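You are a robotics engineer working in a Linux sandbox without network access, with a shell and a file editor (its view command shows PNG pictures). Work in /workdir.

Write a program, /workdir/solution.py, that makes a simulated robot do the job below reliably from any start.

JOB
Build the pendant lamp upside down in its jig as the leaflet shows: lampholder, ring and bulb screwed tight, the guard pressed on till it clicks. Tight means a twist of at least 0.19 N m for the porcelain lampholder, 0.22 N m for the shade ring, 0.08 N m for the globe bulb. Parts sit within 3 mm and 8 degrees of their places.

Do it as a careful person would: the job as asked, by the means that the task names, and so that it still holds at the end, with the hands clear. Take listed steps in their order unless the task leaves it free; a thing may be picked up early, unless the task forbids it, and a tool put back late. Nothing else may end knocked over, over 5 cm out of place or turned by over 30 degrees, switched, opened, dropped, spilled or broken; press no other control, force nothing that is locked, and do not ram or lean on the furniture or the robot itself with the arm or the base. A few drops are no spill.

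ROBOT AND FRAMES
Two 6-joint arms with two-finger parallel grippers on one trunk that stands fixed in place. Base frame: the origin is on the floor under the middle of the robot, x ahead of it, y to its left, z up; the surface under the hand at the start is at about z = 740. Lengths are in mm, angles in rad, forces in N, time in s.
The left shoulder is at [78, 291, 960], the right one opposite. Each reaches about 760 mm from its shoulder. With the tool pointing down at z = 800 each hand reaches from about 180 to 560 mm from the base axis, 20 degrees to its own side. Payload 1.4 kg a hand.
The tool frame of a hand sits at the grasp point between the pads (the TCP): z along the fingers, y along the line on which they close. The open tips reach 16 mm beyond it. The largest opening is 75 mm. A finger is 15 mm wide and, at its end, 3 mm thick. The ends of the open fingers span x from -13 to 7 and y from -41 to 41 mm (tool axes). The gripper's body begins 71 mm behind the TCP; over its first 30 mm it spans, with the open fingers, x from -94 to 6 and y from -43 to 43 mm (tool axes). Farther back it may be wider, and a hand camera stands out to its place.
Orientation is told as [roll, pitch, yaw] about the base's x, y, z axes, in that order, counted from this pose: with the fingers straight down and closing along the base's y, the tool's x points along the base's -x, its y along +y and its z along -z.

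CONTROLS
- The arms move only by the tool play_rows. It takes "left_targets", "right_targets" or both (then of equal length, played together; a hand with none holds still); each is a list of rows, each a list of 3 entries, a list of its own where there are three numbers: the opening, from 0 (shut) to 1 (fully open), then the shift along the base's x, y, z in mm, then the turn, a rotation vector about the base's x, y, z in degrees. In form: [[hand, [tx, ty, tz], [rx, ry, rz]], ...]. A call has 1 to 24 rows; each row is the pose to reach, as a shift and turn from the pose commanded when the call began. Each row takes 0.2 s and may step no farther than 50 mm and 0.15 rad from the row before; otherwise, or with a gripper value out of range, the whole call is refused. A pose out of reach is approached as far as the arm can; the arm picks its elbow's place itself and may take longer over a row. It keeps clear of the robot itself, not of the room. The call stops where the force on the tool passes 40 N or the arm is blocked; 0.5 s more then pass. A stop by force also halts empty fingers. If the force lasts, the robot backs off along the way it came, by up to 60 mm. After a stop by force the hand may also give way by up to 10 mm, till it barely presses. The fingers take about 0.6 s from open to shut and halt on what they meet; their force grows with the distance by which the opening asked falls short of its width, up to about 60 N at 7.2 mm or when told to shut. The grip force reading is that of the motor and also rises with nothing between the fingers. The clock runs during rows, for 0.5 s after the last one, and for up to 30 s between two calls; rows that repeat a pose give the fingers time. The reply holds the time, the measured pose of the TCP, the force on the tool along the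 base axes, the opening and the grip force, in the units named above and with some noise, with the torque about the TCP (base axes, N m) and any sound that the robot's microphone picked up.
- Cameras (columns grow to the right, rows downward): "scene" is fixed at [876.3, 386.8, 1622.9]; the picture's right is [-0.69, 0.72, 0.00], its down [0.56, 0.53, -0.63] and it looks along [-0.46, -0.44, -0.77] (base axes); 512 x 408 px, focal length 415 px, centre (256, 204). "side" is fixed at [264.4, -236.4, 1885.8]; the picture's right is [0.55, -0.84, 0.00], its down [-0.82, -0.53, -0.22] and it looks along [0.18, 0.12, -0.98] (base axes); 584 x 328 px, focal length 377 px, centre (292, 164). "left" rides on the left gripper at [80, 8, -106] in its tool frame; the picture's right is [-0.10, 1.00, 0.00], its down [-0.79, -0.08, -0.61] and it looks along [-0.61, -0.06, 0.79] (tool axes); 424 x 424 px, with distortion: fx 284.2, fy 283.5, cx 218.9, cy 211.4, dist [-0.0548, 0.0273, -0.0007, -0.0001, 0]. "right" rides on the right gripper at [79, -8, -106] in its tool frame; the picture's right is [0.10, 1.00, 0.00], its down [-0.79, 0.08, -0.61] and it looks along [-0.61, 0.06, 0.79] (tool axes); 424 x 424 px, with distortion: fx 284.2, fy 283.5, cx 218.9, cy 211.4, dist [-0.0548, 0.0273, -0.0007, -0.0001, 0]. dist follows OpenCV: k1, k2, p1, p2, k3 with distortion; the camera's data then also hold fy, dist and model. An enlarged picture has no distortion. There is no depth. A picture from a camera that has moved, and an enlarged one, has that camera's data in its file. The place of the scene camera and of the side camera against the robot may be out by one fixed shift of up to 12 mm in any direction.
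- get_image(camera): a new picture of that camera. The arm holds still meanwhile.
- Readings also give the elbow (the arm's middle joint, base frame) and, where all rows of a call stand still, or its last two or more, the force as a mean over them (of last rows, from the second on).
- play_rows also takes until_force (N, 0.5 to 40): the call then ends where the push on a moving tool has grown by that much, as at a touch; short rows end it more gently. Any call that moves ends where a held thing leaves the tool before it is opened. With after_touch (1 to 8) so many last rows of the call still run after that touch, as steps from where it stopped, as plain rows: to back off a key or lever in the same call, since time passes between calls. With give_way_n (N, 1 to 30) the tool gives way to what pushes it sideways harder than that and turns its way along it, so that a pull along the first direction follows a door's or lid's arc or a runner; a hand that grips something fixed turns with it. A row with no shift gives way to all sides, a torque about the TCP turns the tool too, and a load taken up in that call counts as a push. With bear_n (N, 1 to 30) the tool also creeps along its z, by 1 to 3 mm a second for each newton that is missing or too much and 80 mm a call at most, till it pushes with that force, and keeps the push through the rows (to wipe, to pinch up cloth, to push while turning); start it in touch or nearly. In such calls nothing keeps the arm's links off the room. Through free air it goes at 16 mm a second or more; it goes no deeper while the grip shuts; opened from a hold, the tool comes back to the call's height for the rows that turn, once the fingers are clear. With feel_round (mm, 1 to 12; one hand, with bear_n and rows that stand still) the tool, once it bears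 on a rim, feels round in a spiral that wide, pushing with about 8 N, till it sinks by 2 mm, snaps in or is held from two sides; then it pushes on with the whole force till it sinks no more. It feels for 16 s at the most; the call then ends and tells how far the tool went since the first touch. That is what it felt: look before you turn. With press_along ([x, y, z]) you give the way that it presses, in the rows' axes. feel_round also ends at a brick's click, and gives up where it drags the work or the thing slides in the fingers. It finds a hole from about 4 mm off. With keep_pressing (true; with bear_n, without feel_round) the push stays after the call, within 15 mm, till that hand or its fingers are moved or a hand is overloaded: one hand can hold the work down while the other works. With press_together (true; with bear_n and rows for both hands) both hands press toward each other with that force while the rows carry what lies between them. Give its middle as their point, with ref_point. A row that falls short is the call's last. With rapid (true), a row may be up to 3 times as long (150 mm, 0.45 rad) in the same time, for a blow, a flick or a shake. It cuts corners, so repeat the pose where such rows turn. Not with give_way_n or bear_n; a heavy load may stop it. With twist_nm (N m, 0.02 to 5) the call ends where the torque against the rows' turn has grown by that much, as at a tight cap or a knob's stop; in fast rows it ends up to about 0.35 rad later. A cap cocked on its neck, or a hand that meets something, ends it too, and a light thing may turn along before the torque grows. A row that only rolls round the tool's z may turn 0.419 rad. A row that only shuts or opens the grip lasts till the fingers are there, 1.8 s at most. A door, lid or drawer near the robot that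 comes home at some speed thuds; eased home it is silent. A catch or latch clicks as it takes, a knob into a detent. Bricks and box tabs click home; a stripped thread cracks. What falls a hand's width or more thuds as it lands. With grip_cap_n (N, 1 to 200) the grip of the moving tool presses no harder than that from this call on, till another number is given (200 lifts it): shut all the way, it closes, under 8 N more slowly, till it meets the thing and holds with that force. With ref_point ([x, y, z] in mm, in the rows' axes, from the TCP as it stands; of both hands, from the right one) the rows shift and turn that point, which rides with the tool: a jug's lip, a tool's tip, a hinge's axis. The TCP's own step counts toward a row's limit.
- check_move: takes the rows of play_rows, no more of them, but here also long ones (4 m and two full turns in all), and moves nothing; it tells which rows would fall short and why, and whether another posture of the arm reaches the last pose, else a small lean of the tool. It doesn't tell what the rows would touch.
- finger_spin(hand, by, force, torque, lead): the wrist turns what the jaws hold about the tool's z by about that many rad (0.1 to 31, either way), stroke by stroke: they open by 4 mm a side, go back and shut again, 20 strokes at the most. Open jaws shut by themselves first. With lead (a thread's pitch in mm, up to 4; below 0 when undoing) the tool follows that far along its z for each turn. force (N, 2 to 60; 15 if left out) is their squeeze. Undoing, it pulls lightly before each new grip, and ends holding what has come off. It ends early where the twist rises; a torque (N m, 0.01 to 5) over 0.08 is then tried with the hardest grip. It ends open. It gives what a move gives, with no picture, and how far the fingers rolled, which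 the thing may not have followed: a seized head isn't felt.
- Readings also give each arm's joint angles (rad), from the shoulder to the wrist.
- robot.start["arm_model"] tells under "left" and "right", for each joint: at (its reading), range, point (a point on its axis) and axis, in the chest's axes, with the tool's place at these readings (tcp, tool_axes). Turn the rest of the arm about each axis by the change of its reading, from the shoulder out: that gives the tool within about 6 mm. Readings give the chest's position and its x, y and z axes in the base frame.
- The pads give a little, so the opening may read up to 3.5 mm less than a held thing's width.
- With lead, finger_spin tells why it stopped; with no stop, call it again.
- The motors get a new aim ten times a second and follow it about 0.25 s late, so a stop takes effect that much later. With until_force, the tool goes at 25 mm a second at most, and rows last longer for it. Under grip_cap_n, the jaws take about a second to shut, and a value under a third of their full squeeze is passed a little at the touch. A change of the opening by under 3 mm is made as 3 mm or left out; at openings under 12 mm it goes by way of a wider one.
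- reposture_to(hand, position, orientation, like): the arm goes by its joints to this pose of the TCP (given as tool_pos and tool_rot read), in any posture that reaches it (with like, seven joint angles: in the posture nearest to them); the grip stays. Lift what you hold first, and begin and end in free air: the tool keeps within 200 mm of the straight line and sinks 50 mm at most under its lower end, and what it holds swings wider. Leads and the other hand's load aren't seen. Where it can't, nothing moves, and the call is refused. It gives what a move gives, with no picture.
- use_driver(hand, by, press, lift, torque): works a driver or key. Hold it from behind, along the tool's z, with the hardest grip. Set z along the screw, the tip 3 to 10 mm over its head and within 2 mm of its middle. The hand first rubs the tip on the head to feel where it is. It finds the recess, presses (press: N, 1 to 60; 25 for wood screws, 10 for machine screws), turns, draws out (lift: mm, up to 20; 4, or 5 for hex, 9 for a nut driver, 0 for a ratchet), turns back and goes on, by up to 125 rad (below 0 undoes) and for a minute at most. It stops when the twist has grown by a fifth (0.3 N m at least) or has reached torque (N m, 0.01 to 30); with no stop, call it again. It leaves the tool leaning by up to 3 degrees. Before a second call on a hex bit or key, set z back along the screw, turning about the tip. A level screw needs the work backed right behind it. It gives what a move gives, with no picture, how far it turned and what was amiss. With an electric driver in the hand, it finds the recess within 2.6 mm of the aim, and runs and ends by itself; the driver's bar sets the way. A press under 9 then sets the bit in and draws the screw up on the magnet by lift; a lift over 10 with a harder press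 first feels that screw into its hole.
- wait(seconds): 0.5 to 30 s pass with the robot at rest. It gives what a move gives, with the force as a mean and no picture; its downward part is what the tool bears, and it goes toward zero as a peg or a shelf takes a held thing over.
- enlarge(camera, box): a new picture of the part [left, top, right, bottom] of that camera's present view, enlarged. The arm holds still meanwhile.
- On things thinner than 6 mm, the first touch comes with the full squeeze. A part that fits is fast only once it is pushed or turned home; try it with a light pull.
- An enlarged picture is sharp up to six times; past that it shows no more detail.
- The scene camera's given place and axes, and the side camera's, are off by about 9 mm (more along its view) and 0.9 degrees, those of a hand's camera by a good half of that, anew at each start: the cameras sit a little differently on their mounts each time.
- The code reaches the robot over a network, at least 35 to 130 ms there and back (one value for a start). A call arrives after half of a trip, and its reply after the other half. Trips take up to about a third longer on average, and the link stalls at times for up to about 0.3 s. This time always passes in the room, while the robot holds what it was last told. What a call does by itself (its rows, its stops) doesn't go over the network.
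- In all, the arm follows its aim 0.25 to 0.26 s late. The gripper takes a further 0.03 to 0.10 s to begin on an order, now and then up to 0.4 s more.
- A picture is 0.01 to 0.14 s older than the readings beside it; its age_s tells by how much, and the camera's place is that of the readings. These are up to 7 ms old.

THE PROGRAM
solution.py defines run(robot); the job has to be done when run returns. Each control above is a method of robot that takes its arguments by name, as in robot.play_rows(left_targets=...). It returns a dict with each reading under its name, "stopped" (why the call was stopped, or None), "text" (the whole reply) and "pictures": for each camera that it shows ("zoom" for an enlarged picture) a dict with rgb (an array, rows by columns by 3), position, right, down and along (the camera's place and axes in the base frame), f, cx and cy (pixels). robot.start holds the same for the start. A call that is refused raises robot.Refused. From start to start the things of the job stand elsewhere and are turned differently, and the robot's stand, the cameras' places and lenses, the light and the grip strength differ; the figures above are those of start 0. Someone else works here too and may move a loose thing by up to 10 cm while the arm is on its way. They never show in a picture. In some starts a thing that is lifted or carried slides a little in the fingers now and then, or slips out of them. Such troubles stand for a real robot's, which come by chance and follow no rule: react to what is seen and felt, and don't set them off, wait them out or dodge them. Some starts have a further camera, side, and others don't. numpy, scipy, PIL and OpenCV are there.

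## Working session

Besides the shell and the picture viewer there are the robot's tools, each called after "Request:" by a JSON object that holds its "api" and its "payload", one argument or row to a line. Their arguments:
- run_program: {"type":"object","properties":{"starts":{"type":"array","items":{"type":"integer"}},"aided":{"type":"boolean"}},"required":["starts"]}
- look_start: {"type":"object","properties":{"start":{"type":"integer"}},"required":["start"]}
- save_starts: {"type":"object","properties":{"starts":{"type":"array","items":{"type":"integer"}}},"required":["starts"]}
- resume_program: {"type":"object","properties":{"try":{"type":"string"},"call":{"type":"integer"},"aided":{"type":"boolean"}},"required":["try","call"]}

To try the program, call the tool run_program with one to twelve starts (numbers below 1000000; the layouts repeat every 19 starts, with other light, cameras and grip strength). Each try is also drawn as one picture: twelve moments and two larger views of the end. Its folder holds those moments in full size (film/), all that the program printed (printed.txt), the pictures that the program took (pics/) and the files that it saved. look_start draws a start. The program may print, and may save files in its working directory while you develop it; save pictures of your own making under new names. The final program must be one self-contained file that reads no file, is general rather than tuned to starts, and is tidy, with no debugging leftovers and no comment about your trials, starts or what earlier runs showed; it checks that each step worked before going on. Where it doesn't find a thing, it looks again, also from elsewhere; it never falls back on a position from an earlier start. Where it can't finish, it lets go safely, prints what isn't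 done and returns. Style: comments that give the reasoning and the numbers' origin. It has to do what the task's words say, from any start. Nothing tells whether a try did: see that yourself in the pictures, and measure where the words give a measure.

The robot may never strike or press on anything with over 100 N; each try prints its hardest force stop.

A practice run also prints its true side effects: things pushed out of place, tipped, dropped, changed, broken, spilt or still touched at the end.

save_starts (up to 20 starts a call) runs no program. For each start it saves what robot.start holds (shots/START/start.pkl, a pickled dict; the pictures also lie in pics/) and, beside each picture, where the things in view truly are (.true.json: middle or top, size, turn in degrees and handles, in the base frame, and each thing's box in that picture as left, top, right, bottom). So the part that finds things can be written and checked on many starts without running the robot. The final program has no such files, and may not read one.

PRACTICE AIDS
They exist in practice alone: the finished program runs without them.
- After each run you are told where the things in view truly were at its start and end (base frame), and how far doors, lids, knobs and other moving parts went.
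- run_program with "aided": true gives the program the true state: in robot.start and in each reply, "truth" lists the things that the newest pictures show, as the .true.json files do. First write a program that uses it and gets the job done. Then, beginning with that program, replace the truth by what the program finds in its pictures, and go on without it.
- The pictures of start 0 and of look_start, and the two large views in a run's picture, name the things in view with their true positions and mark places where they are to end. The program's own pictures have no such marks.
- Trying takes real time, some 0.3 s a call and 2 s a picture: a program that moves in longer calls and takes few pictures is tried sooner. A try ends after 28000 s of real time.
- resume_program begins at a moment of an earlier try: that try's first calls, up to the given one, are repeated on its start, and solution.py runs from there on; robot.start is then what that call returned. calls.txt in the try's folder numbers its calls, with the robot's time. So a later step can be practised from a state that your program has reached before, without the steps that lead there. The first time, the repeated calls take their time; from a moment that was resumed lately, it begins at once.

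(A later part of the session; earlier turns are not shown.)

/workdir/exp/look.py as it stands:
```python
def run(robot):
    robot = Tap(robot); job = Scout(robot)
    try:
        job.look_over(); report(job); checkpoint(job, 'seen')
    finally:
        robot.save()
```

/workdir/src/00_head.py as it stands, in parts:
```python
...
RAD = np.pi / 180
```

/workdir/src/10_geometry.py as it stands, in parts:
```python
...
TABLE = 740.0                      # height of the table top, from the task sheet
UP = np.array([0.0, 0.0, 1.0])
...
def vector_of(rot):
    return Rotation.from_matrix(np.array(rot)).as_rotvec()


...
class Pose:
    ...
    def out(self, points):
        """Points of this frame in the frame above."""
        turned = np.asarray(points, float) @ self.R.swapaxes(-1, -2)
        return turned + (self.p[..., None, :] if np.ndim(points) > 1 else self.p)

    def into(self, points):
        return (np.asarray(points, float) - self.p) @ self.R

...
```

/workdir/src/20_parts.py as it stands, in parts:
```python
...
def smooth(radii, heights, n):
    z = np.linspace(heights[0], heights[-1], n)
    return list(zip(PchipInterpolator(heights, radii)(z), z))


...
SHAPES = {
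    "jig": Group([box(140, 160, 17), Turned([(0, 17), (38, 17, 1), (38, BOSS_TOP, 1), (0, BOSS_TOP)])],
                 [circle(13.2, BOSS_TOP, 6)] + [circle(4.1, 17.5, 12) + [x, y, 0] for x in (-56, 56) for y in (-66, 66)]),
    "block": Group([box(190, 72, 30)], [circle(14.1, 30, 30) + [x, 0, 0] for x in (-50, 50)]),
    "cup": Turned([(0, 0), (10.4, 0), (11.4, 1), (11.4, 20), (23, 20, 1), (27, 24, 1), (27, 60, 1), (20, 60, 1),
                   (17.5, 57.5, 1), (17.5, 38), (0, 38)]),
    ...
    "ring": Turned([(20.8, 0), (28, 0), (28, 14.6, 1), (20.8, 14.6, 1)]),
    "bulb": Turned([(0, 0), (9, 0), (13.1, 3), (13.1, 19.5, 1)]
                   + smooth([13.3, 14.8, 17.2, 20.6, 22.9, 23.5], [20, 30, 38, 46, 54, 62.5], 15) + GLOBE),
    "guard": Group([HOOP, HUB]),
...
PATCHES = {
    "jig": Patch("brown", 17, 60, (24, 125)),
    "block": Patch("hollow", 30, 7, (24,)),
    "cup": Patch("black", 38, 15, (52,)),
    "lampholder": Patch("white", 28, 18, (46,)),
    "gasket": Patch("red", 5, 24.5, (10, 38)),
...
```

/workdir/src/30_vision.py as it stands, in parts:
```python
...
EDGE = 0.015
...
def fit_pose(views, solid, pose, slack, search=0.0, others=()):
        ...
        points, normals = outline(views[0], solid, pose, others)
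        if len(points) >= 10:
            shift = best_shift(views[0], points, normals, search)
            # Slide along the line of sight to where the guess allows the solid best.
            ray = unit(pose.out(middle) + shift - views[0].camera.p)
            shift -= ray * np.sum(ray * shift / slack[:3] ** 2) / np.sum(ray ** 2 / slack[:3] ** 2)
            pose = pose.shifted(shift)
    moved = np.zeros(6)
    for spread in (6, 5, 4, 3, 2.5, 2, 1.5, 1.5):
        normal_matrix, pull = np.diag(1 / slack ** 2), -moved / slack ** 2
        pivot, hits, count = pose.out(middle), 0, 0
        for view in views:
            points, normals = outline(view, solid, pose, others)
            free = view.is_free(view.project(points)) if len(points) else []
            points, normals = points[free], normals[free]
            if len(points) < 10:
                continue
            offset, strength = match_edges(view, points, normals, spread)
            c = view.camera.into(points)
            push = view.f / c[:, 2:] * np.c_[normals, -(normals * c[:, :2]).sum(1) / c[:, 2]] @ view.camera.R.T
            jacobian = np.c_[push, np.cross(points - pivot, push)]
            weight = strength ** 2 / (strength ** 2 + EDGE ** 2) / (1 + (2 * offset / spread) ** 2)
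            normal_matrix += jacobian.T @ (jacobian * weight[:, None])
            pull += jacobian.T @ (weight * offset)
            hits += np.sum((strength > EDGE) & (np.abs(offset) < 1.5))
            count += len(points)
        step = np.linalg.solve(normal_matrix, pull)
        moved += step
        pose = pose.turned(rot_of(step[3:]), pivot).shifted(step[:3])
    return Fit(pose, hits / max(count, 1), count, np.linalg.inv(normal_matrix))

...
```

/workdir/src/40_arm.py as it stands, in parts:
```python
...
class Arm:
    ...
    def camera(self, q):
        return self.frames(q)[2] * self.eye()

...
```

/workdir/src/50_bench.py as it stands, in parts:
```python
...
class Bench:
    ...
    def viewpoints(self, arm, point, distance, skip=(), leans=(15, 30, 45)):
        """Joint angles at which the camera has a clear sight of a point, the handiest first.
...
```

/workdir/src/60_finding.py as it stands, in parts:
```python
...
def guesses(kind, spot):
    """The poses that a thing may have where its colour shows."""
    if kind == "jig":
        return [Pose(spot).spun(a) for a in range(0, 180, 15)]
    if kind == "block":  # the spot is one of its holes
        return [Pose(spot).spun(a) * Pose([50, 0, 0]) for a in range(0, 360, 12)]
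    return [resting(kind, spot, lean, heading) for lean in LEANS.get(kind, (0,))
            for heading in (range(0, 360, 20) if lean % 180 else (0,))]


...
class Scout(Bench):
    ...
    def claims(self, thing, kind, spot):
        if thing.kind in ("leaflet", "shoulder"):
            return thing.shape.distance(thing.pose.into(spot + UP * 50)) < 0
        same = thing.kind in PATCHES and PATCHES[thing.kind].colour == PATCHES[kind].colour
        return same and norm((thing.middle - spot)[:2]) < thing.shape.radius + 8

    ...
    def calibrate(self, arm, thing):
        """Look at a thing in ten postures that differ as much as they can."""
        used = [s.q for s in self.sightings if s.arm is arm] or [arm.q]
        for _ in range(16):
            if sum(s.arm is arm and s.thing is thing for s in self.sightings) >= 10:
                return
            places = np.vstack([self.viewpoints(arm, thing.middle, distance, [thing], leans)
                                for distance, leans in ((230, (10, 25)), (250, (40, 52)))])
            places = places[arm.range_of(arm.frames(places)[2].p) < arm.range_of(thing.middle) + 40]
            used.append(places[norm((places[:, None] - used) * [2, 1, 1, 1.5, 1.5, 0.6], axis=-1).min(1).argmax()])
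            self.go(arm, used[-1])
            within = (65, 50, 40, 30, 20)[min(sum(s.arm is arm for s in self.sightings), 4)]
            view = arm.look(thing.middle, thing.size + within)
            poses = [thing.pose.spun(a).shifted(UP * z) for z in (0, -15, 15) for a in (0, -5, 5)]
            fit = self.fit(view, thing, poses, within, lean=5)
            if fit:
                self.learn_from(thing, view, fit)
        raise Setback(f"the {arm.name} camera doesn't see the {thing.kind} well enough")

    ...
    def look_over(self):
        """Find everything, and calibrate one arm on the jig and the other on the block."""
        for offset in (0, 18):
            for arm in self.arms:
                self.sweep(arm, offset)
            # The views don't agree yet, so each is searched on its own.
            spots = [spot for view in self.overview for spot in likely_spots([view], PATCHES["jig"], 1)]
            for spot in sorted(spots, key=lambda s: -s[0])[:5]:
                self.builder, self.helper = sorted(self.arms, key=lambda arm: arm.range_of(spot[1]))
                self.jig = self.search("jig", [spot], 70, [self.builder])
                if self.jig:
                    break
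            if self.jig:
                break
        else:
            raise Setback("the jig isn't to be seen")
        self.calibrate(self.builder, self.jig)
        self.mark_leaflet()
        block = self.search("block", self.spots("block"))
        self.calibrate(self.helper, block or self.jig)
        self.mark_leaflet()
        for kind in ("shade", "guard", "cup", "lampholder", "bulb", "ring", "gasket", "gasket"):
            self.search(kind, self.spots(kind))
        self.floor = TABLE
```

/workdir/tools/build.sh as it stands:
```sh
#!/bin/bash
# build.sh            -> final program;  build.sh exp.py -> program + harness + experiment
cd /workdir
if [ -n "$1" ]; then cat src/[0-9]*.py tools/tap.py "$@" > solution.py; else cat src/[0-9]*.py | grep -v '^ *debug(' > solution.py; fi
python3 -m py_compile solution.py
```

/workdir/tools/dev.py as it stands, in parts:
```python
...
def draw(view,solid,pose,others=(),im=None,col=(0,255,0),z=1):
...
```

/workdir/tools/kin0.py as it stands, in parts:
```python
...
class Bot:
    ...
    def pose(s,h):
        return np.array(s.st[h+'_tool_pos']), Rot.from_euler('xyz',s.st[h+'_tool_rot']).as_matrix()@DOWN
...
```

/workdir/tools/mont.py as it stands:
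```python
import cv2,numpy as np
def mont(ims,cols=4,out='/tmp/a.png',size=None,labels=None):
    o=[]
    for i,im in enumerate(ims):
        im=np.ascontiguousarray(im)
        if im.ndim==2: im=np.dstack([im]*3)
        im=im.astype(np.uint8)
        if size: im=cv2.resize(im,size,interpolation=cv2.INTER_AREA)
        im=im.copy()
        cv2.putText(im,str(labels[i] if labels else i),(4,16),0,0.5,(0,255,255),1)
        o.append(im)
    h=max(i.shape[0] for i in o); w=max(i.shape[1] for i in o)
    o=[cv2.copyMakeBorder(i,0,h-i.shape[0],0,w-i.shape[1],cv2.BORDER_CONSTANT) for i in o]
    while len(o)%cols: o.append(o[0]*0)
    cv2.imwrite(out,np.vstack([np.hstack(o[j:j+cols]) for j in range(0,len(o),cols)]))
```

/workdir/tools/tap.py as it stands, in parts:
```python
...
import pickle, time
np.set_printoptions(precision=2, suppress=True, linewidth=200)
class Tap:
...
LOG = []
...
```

View /tmp/a.png

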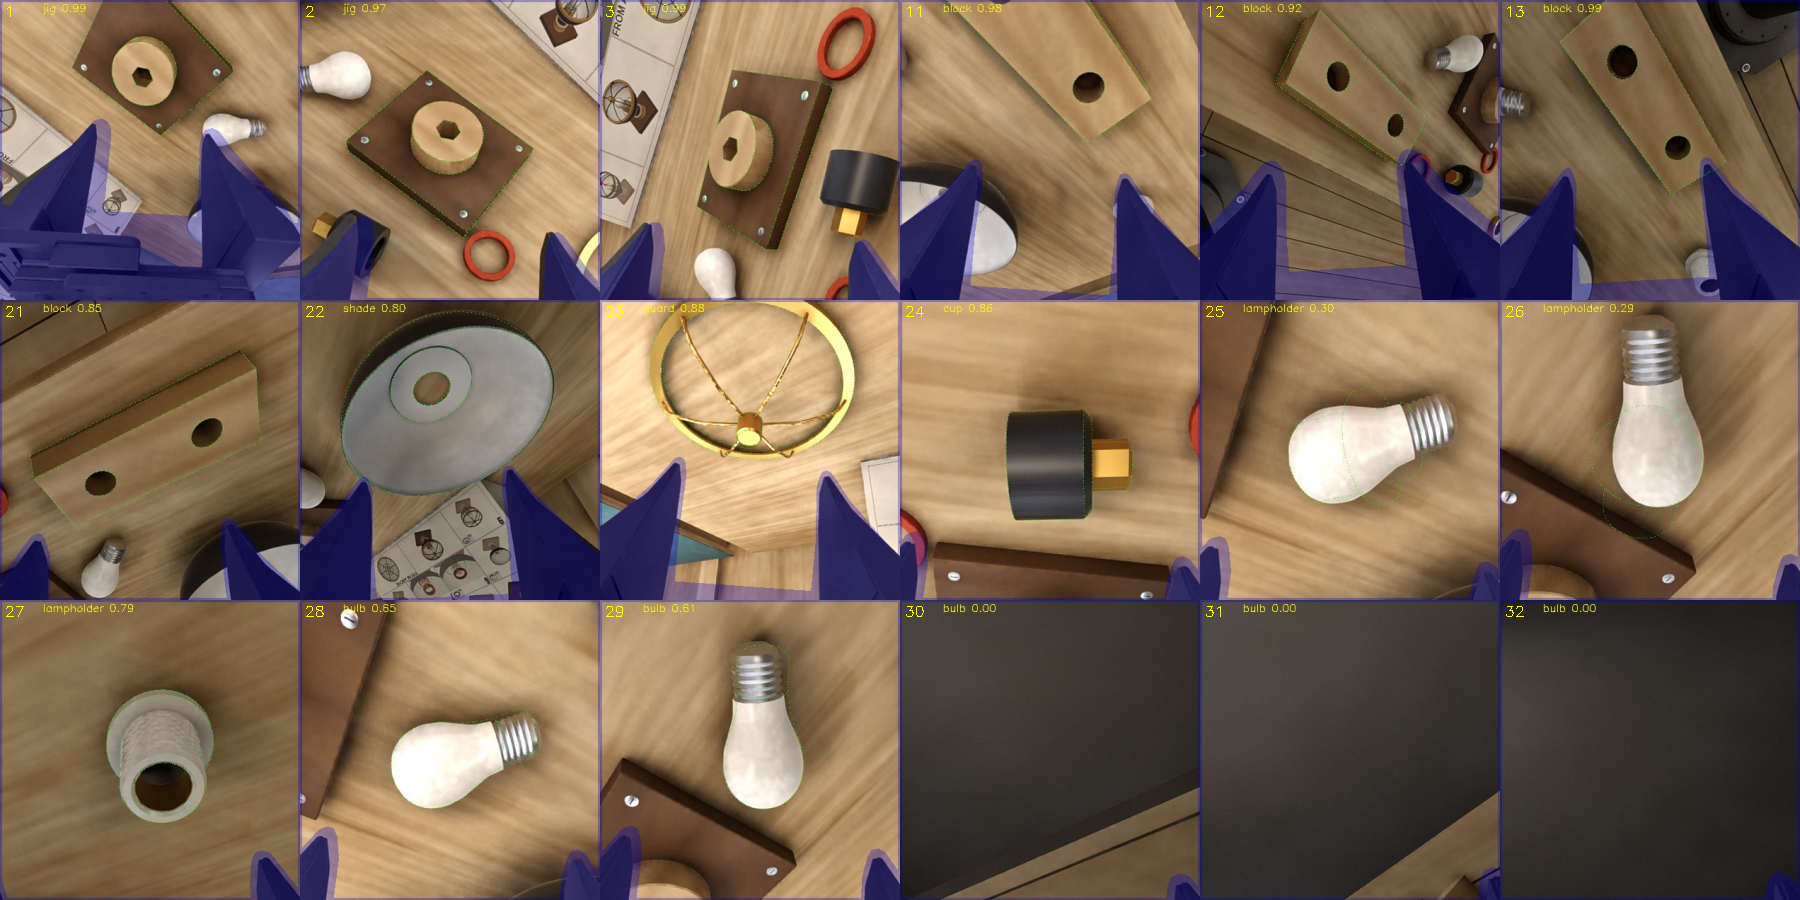

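```bash
cd /workdir; cat >> tools/tap.py <<'E'
import sys as _sys, types as _types
def register():
    m = _types.ModuleType('lamp'); m.__dict__.update(globals()); _sys.modules['lamp'] = m
    for v in list(globals().values()):
        if isinstance(v, type) and v.__module__ in ('<run_path>', '__main__', 'builtins') and v.__name__[0].isupper() and v.__name__ in ('Pose Turned Prism Group Thing View Arm Bench Scout Sighting Fit Handler Job Grasp Grip Style Patch').split(): v.__module__ = 'lamp'
register()
E
python3 - <<'E'
s=open('/workdir/tools/dev.py').read()
s=s.replace("np.set_printoptions","exec(open('/workdir/tools/tap.py').read())\nnp.set_printoptions",1)
s+='''
class Rerun:
    """plays a Tap log back in order"""
    Refused=RuntimeError
    def __init__(s,path): s.log=pickle.load(open(path,'rb')); s.start=s.log[0][2]; s.i=0
    def __getattr__(s,name):
        if name.startswith('_'): raise AttributeError(name)
        def call(**kw):
            s.i+=1
            if s.i>=len(s.log): raise StopIteration
            n,k,r=s.log[s.i]; assert n==name,(s.i,n,name); return r
        return call
'''
open('/workdir/tools/dev.py','w').write(s)
E
cat > /tmp/rr.py <<'E'
exec(open('/workdir/tools/dev.py').read())
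import os; os.makedirs('/tmp/w',exist_ok=True); os.chdir('/tmp/w')
FITS=[]; _d=debug
def debug(w,*a):
    if w=='fit': FITS.append((a[0],a[1].kind,a[2]))
    if w=='adjust': _d(w,*a)
t=time.time(); job=Scout(Rerun('/workdir/runs/010_start22/log.pkl')); job.look_over(); print(time.time()-t)
for s,r in zip([s for a in job.arms for s in job.sightings if s.arm is a],LOG[-1]):
    f=s.arm.camera(s.q)*s.pose; m=UP*s.thing.shape.height/2
    print(s.arm.name[0],s.thing.kind[:5].ljust(5),s.q,f.out(m)-s.thing.middle,vector_of(f.R@s.thing.pose.R.T)/RAD,int(norm(s.pose.p)))
mont([draw(FITS[i][0],SHAPES[FITS[i][1]],FITS[i][2].pose,z=2) for i in (28,33)],2)
E
python3 /tmp/rr.py
```

```text
51.68964600563049
l block [-1.08 -0.13  2.51  0.12 -0.34  1.36] [ 1.71 -0.89 -1.9 ] [-0.53 -2.03  0.02] 329
l block [-0.58  0.85  0.87  1.39  0.14 -1.69] [-0.28 -0.19  0.34] [-0.55  0.78  0.02] 299
l block [-0.07 -0.6   2.67  0.44  0.71 -1.67] [0.47 1.08 1.5 ] [ 0.23 -0.01  0.18] 436
l block [-0.13  0.15  1.74  1.09  0.58  1.79] [-0.52 -1.1  -0.19] [ 0.2   0.03 -0.36] 437
l block [-0.98  0.76  0.99  1.39 -0.23  1.75] [-0.3  -0.18 -0.08] [0.11 0.44 0.03] 314
l block [ 0.17  0.56  1.67  1.2   0.96 -1.53] [-0.83  0.26  0.22] [-0.17  0.14  0.36] 435
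l block [-0.86 -0.99  2.82  0.38 -0.09 -1.81] [-0.59  0.71 -1.34] [ 0.15  0.12 -0.05] 434
l block [-0.68  0.18  1.82  0.72  0.11 -0.4 ] [ 0.11 -0.64 -0.2 ] [-0.22  0.51 -0.16] 336
l block [-0.23 -0.61  2.58  0.51  0.49  1.82] [ 0.75  0.03 -0.18] [ 0.34 -0.27  0.01] 435
l block [-1.06  0.61  1.18  1.21 -0.4  -0.81] [-0.22 -0.38 -0.35] [-0.2   0.46 -0.07] 337
l shade [-0.46  0.86  0.87  0.88 -0.01  0.46] [ 1.13 -0.97 -1.7 ] [-0.04 -0.2  -0.01] 316
l lamph [-0.25  0.4   1.62  0.89  0.01  0.01] [-0.71  0.23  1.42] [ 0.28 -0.34 -0.12] 281
l gaske [-0.77  0.89  0.89  1.06  0.35 -0.83] [-0.19  0.31  0.7 ] [-0.89 -0.05  0.01] 306
r jig   [ 0.18  0.76  1.01  1.14  0.07 -0.49] [ 0.74 -1.29  0.77] [-0.02  0.37 -0.23] 296
r jig   [-0.79 -0.15  2.51  0.3  -0.97  1.86] [-1.63 -0.67  1.27] [0.24 0.21 0.18] 429
r jig   [ 0.88 -0.28  2.65  0.28  0.87 -1.05] [-0.2   0.12  0.22] [-0.06 -0.13 -0.15] 435
r jig   [-0.42 -0.3   2.23  0.64 -0.5  -1.71] [ 0.31  0.97 -0.27] [0.14 0.13 0.2 ] 442
r jig   [ 0.08 -0.84  2.78  0.26 -0.04  1.56] [0.3  2.75 0.14] [0.25 0.02 0.43] 437
r jig   [-0.5   0.87  1.18  1.18 -0.79  1.46] [-1.03 -0.73  2.13] [ 0.44  0.42 -0.02] 316
r jig   [ 0.9   0.7   1.37  1.37  0.9  -1.51] [-0.96 -0.13  0.06] [-0.21  0.29  0.12] 439
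r jig   [0.45 0.26 1.89 0.63 0.55 1.9 ] [0.93 0.37 0.37] [ 0.07 -0.01 -0.24] 338
r jig   [-0.53  0.53  1.16  1.4  -0.62 -1.68] [ 0.01  0.08 -0.44] [0.12 0.17 0.04] 438
r jig   [ 0.28 -0.16  2.65 -0.16  0.22 -1.91] [-0.04 -1.18  0.55] [-0.14  0.01 -0.24] 340
r block [ 0.71  0.76  1.01  1.12 -0.05 -0.1 ] [ 0.09  0.09 -0.43] [-0.16 -0.1  -0.06] 273
r guard [-0.45  0.54  1.38  0.73  0.06  0.12] [-0.75  0.63  1.12] [-0.19  0.03  0.13] 318
r ring  [-0.71  0.29  1.69  0.91 -0.04 -0.12] [ 1.11 -0.84 -2.49] [-0.46 -0.16  0.17] 315
r gaske [-0.19  0.35  1.62  0.92 -0.02  0.06] [ 0.64 -0.23 -1.21] [-0.37 -0.59  0.  ] 313
```

View /tmp/a.png

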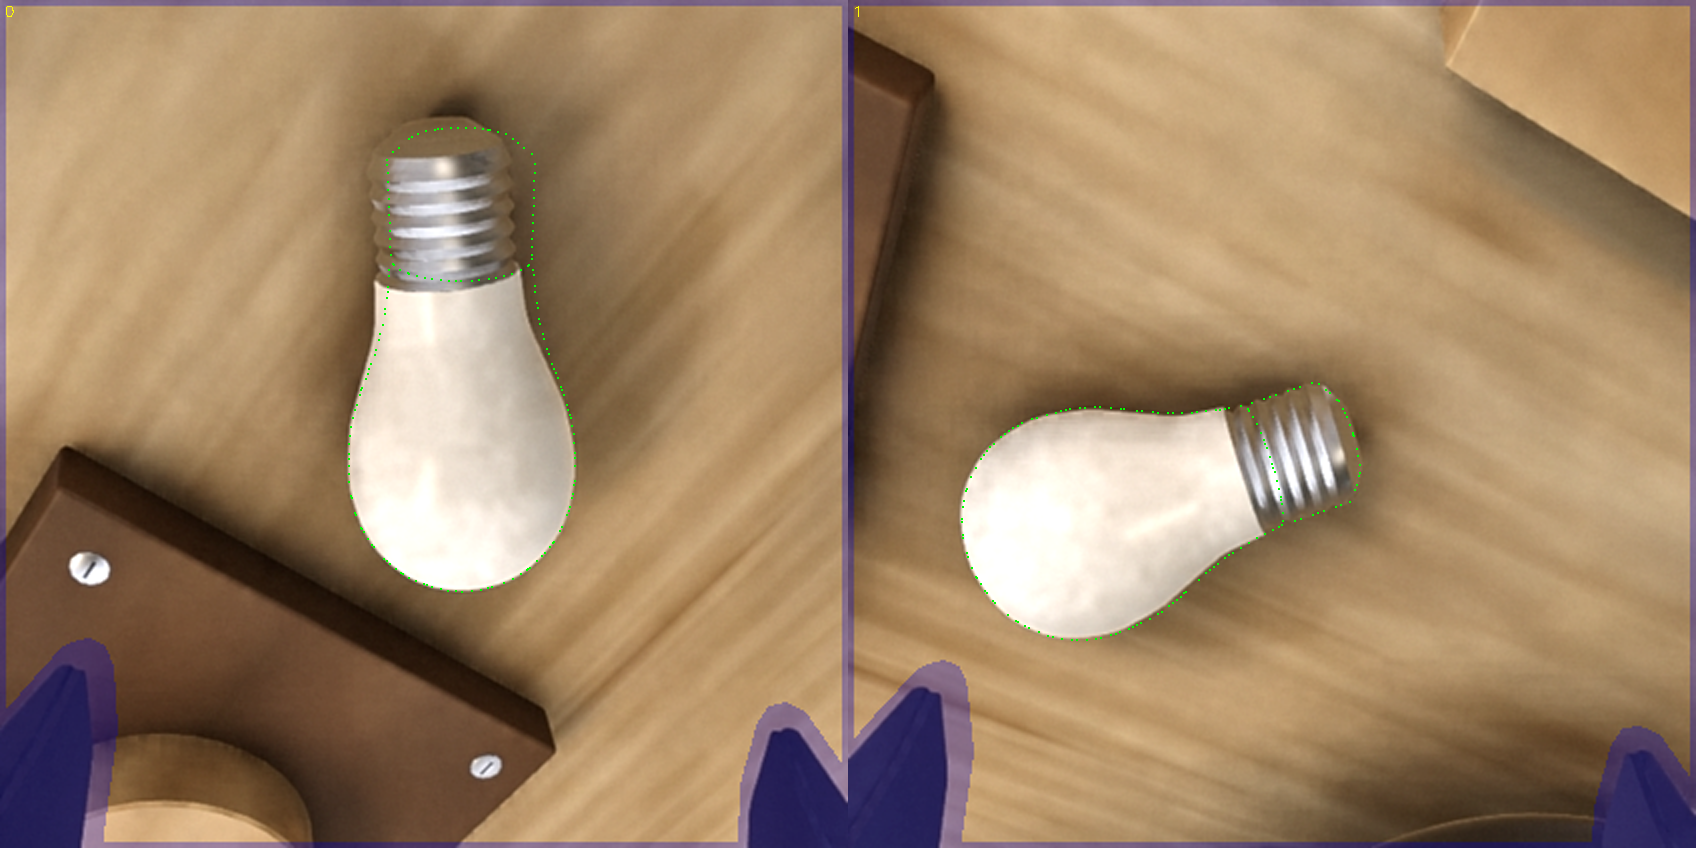

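```bash
cd /workdir; python3 - <<'E'
s=open('src/20_parts.py').read()
s=s.replace('''(9, 0), (13.1, 3), (13.1, 19.5, 1)]
                   + smooth([13.3, 14.8, 17.2, 20.6, 22.9, 23.5], [20, 30, 38, 46, 54, 62.5], 15)''','''(8, 0), (13.1, 4), (13.1, 23.5, 1)]
                   + smooth([13.2, 13.6, 16.5, 20.2, 22.7, 23.5], [24, 30, 38, 46, 54, 62.5], 15)''')
open('src/20_parts.py','w').write(s)
s=open('src/30_vision.py').read()
s=s.replace("for spread in (6, 5, 4, 3, 2.5, 2, 1.5, 1.5):","for spread in (8, 6, 5, 4, 3, 2.5, 2, 1.5, 1.5):")
s=s.replace('''            weight = strength ** 2 / (strength ** 2 + EDGE ** 2) / (1 + (2 * offset / spread) ** 2)
''','''            # Neighbouring points err alike, so six of them count as one reading to a pixel.
            weight = strength ** 2 / (strength ** 2 + EDGE ** 2) / (1 + (2 * offset / spread) ** 2) / 6
''')
open('src/30_vision.py','w').write(s)
s=open('src/60_finding.py').read()
s=s.replace('''        if thing.kind in ("leaflet", "shoulder"):
            return thing.shape.distance(thing.pose.into(spot + UP * 50)) < 0
        same = thing.kind in PATCHES and PATCHES[thing.kind].colour == PATCHES[kind].colour
        return same and''','''        if thing.kind not in PATCHES:  # the leaflet, or the robot with all behind its beam
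            return thing.shape.distance(thing.pose.into([max(spot[0], 40), spot[1], TABLE + 90])) < 5
        return PATCHES[thing.kind].colour == PATCHES[kind].colour and''')
s=s.replace('''            places = np.vstack([self.viewpoints(arm, thing.middle, distance, [thing], leans)
                                for distance, leans in ((230, (10, 25)), (250, (40, 52)))])
''','''            places = np.vstack([self.viewpoints(arm, thing.middle, 200, [thing], [lean]) for lean in (10, 25, 38, 50)])
''')
s=s.replace('''("shade", "guard", "cup", "lampholder", "bulb", "ring", "gasket", "gasket")''','''("shade", "guard", "cup", "bulb", "lampholder", "ring", "gasket", "gasket")''')
s=s.replace("range(0, 360, 20) if lean","range(0, 360, 15) if lean")
open('src/60_finding.py','w').write(s)
E
tools/build.sh exp/look.py
```

```text
(no output)
```

Request:
{"api": "run_program", "payload": {
  "starts": [19,20,21,32,35,36]
}}

```text
start 19: the program crashed; ended at 326 s after 127 calls; force stops 0; side effects: none; picture: runs/011_start19/film.png
truly, at the start (base frame, mm): socket cup middle [639.0, -94.0, 770.0], turned 78.0 degrees; shade gasket middle [409.0, -232.0, 744.0], turned 119.0 degrees; dome shade middle [618.0, 181.0, 777.0], turned 174.0 degrees; shade gasket middle [363.0, -524.0, 744.0], turned -69.0 degrees; porcelain lampholder middle [445.0, 287.0, 769.0], turned 33.0 degrees; shade ring middle [354.0, -641.0, 747.0], turned -98.0 degrees; globe bulb middle [464.0, -32.0, 759.0], turned 37.0 degrees; wire guard middle [533.0, -555.0, 771.0], turned -175.0 degrees; parts block middle [355.0, 30.0, 755.0], turned -90.0 degrees
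truly, at the end (base frame, mm): socket cup middle [639.0, -94.0, 770.0], turned 78.0 degrees; shade gasket middle [409.0, -232.0, 744.0], turned 119.0 degrees; dome shade middle [618.0, 181.0, 777.0], turned 174.0 degrees; shade gasket middle [363.0, -524.0, 744.0], turned -69.0 degrees; porcelain lampholder middle [445.0, 287.0, 769.0], turned 33.0 degrees; shade ring middle [354.0, -641.0, 747.0], turned -98.0 degrees; globe bulb middle [464.0, -32.0, 759.0], turned 37.0 degrees; wire guard middle [533.0, -555.0, 771.0], turned -175.0 degrees; parts block middle [355.0, 30.0, 755.0], turned -90.0 degrees; lamp leaflet middle [831.0, -209.0, 873.0], turned -94.0 degrees
Traceback (most recent call last):
  File "solution.py", line 1098, in run
    job.look_over(); report(job); checkpoint(job, 'seen')
                                  ~~~~~~~~~~^^^^^^^^^^^^^
  File "solution.py", line 1088, in checkpoint
    open(f'state_{name}.pkl', 'wb').write(state); note('CHECKPOINT', name, 'after call', len(robot.log) - 1 + getattr(robot, 'first', 0))
                                                                                         ~~~~~~~~~~~~~~~~~~~^~~~~~~~~~~~~~~~~~~~~~~~~~~~
TypeError: unsupported operand type(s) for +: 'int' and 'function'

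start 20: the program crashed; ended at 301 s after 119 calls; force stops 0; side effects: none; picture: runs/011_start20/film.png
truly, at the start (base frame, mm): socket cup middle [365.0, -221.0, 766.0], turned 130.0 degrees; shade gasket middle [512.0, -408.0, 744.0], turned -77.0 degrees; dome shade middle [602.0, 58.0, 777.0], turned 12.0 degrees; shade gasket middle [441.0, -219.0, 744.0], turned 62.0 degrees; porcelain lampholder middle [417.0, 157.0, 769.0], turned 41.0 degrees; shade ring middle [394.0, -568.0, 747.0], turned -100.0 degrees; globe bulb middle [526.0, -162.0, 759.0], turned 136.0 degrees; wire guard middle [580.0, -587.0, 771.0], turned -170.0 degrees; parts block middle [405.0, -20.0, 755.0], turned -90.0 degrees
truly, at the end (base frame, mm): socket cup middle [365.0, -221.0, 766.0], turned 130.0 degrees; shade gasket middle [512.0, -408.0, 744.0], turned -77.0 degrees; dome shade middle [602.0, 58.0, 777.0], turned 12.0 degrees; shade gasket middle [441.0, -219.0, 744.0], turned 62.0 degrees; porcelain lampholder middle [417.0, 157.0, 769.0], turned 41.0 degrees; shade ring middle [394.0, -568.0, 747.0], turned -100.0 degrees; globe bulb middle [526.0, -162.0, 759.0], turned 136.0 degrees; wire guard middle [580.0, -587.0, 771.0], turned -170.0 degrees; parts block middle [405.0, -20.0, 755.0], turned -90.0 degrees; oak floor sample middle [400.0, 770.0, 748.0], turned -98.0 degrees
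Traceback (most recent call last):
  File "solution.py", line 1098, in run
    job.look_over(); report(job); checkpoint(job, 'seen')
                                  ~~~~~~~~~~^^^^^^^^^^^^^
  File "solution.py", line 1088, in checkpoint
    open(f'state_{name}.pkl', 'wb').write(state); note('CHECKPOINT', name, 'after call', len(robot.log) - 1 + getattr(robot, 'first', 0))
                                                                                         ~~~~~~~~~~~~~~~~~~~^~~~~~~~~~~~~~~~~~~~~~~~~~~~
TypeError: unsupported operand type(s) for +: 'int' and 'function'

start 21: the program crashed; ended at 334 s after 127 calls; force stops 0; side effects: none; picture: runs/011_start21/film.png
truly, at the start (base frame, mm): socket cup middle [653.0, -22.0, 767.0], turned -48.0 degrees; shade gasket middle [311.0, -275.0, 744.0], turned -132.0 degrees; dome shade middle [632.0, -273.0, 777.0], turned 164.0 degrees; shade gasket middle [213.0, -396.0, 744.0], turned -102.0 degrees; porcelain lampholder middle [681.0, 33.0, 769.0], turned -160.0 degrees; shade ring middle [60.0, -581.0, 747.0], turned -145.0 degrees; globe bulb middle [395.0, -309.0, 759.0], turned 50.0 degrees; wire guard middle [272.0, -645.0, 771.0], turned -127.0 degrees; parts block middle [500.0, -110.0, 755.0], turned -133.0 degrees
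truly, at the end (base frame, mm): socket cup middle [653.0, -22.0, 767.0], turned -48.0 degrees; shade gasket middle [311.0, -275.0, 744.0], turned -132.0 degrees; dome shade middle [632.0, -273.0, 777.0], turned 164.0 degrees; shade gasket middle [213.0, -396.0, 744.0], turned -102.0 degrees; porcelain lampholder middle [681.0, 33.0, 769.0], turned -160.0 degrees; shade ring middle [60.0, -581.0, 747.0], turned -145.0 degrees; globe bulb middle [395.0, -309.0, 759.0], turned 50.0 degrees; wire guard middle [272.0, -645.0, 771.0], turned -127.0 degrees; parts block middle [500.0, -110.0, 755.0], turned -133.0 degrees
Traceback (most recent call last):
  File "solution.py", line 1098, in run
    job.look_over(); report(job); checkpoint(job, 'seen')
                                  ~~~~~~~~~~^^^^^^^^^^^^^
  File "solution.py", line 1088, in checkpoint
    open(f'state_{name}.pkl', 'wb').write(state); note('CHECKPOINT', name, 'after call', len(robot.log) - 1 + getattr(robot, 'first', 0))
                                                                                         ~~~~~~~~~~~~~~~~~~~^~~~~~~~~~~~~~~~~~~~~~~~~~~~
TypeError: unsupported operand type(s) for +: 'int' and 'function'

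start 32: the program crashed; ended at 365 s after 134 calls; force stops 0; side effects: none; picture: runs/011_start32/film.png
truly, at the start (base frame, mm): socket cup middle [405.0, -219.0, 770.0], turned 153.0 degrees; shade gasket middle [243.0, -243.0, 744.0], turned 136.0 degrees; dome shade middle [695.0, -153.0, 777.0], turned -65.0 degrees; shade gasket middle [211.0, -339.0, 744.0], turned 114.0 degrees; porcelain lampholder middle [602.0, 13.0, 769.0], turned -85.0 degrees; shade ring middle [53.0, -479.0, 747.0], turned -118.0 degrees; globe bulb middle [594.0, -320.0, 759.0], turned -24.0 degrees; wire guard middle [170.0, -601.0, 771.0], turned -128.0 degrees; parts block middle [414.0, -88.0, 755.0], turned -135.0 degrees
truly, at the end (base frame, mm): socket cup middle [405.0, -219.0, 770.0], turned 153.0 degrees; shade gasket middle [243.0, -243.0, 744.0], turned 136.0 degrees; dome shade middle [695.0, -153.0, 777.0], turned -65.0 degrees; shade gasket middle [211.0, -339.0, 744.0], turned 114.0 degrees; porcelain lampholder middle [602.0, 13.0, 769.0], turned -85.0 degrees; shade ring middle [53.0, -479.0, 747.0], turned -118.0 degrees; globe bulb middle [594.0, -320.0, 759.0], turned -24.0 degrees; wire guard middle [170.0, -601.0, 771.0], turned -128.0 degrees; parts block middle [414.0, -88.0, 755.0], turned -135.0 degrees; lamp leaflet middle [603.0, -599.0, 873.0], turned -141.0 degrees
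Traceback (most recent call last):
  File "solution.py", line 1098, in run
    job.look_over(); report(job); checkpoint(job, 'seen')
                                  ~~~~~~~~~~^^^^^^^^^^^^^
  File "solution.py", line 1088, in checkpoint
    open(f'state_{name}.pkl', 'wb').write(state); note('CHECKPOINT', name, 'after call', len(robot.log) - 1 + getattr(robot, 'first', 0))
                                                                                         ~~~~~~~~~~~~~~~~~~~^~~~~~~~~~~~~~~~~~~~~~~~~~~~
TypeError: unsupported operand type(s) for +: 'int' and 'function'

start 35: the program crashed; ended at 289 s after 113 calls; force stops 0; side effects: none; picture: runs/011_start35/film.png
truly, at the start (base frame, mm): socket cup middle [347.0, -137.0, 770.0], turned 54.0 degrees; shade gasket middle [500.0, -388.0, 744.0], turned -35.0 degrees; dome shade middle [749.0, -64.0, 777.0], turned -130.0 degrees; shade gasket middle [383.0, -371.0, 744.0], turned 63.0 degrees; porcelain lampholder middle [748.0, 185.0, 769.0], turned -155.0 degrees; shade ring middle [334.0, -257.0, 747.0], turned 47.0 degrees; globe bulb middle [510.0, 18.0, 787.0], turned -146.0 degrees; wire guard middle [271.0, -528.0, 771.0], turned -53.0 degrees; parts block middle [552.0, 46.0, 755.0], turned -146.0 degrees
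truly, at the end (base frame, mm): socket cup middle [347.0, -137.0, 770.0], turned 54.0 degrees; shade gasket middle [500.0, -388.0, 744.0], turned -35.0 degrees; dome shade middle [749.0, -64.0, 777.0], turned -130.0 degrees; shade gasket middle [383.0, -371.0, 744.0], turned 63.0 degrees; porcelain lampholder middle [748.0, 185.0, 769.0], turned -155.0 degrees; shade ring middle [334.0, -257.0, 747.0], turned 47.0 degrees; globe bulb middle [510.0, 18.0, 787.0], turned -146.0 degrees; wire guard middle [271.0, -528.0, 771.0], turned -53.0 degrees; parts block middle [552.0, 46.0, 755.0], turned -146.0 degrees
Traceback (most recent call last):
  File "solution.py", line 1098, in run
    job.look_over(); report(job); checkpoint(job, 'seen')
    ~~~~~~~~~~~~~^^
  File "solution.py", line 1042, in look_over
    self.calibrate(self.helper, block or self.jig)
    ~~~~~~~~~~~~~~^^^^^^^^^^^^^^^^^^^^^^^^^^^^^^^^
  File "solution.py", line 997, in calibrate
    raise Setback(f"the {arm.name} camera doesn't see the {thing.kind} well enough")
<run_path>.Setback: the left camera doesn't see the block well enough

start 36: the program crashed; ended at 347 s after 130 calls; force stops 0; side effects: none; picture: runs/011_start36/film.png
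truly, at the start (base frame, mm): socket cup middle [542.0, 228.0, 770.0], turned -38.0 degrees; shade gasket middle [342.0, 87.0, 744.0], turned -5.0 degrees; dome shade middle [573.0, 478.0, 777.0], turned 111.0 degrees; shade gasket middle [354.0, -129.0, 744.0], turned -105.0 degrees; porcelain lampholder middle [345.0, 535.0, 769.0], turned -108.0 degrees; shade ring middle [327.0, -282.0, 747.0], turned -88.0 degrees; globe bulb middle [423.0, 253.0, 759.0], turned 142.0 degrees; wire guard middle [530.0, -156.0, 771.0], turned 170.0 degrees; parts block middle [355.0, 380.0, 755.0], turned -90.0 degrees
truly, at the end (base frame, mm): socket cup middle [542.0, 228.0, 770.0], turned -38.0 degrees; shade gasket middle [342.0, 87.0, 744.0], turned -5.0 degrees; dome shade middle [573.0, 478.0, 777.0], turned 111.0 degrees; shade gasket middle [354.0, -129.0, 744.0], turned -105.0 degrees; porcelain lampholder middle [345.0, 535.0, 769.0], turned -108.0 degrees; shade ring middle [327.0, -282.0, 747.0], turned -88.0 degrees; globe bulb middle [423.0, 253.0, 759.0], turned 142.0 degrees; wire guard middle [530.0, -156.0, 771.0], turned 170.0 degrees; parts block middle [355.0, 380.0, 755.0], turned -90.0 degrees
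Traceback (most recent call last):
  File "solution.py", line 1098, in run
    job.look_over(); report(job); checkpoint(job, 'seen')
                                  ~~~~~~~~~~^^^^^^^^^^^^^
  File "solution.py", line 1088, in checkpoint
    open(f'state_{name}.pkl', 'wb').write(state); note('CHECKPOINT', name, 'after call', len(robot.log) - 1 + getattr(robot, 'first', 0))
                                                                                         ~~~~~~~~~~~~~~~~~~~^~~~~~~~~~~~~~~~~~~~~~~~~~~~
TypeError: unsupported operand type(s) for +: 'int' and 'function'
```

```bash
cd /workdir && ls && wc -l src/* tools/*.py exp/*
```

```text
__pycache__
exp
pics
runs
shots
solution.py
src
start0
tools
   14 src/00_head.py
  245 src/10_geometry.py
   89 src/20_parts.py
  217 src/30_vision.py
  160 src/40_arm.py
   97 src/50_bench.py
  224 src/60_finding.py
   43 tools/dev.py
    8 tools/fits.py
   23 tools/geofit.py
   61 tools/kin0.py
   15 tools/mont.py
   48 tools/tap.py
    6 exp/look.py
   12 exp/survey.py
 1262 total
```

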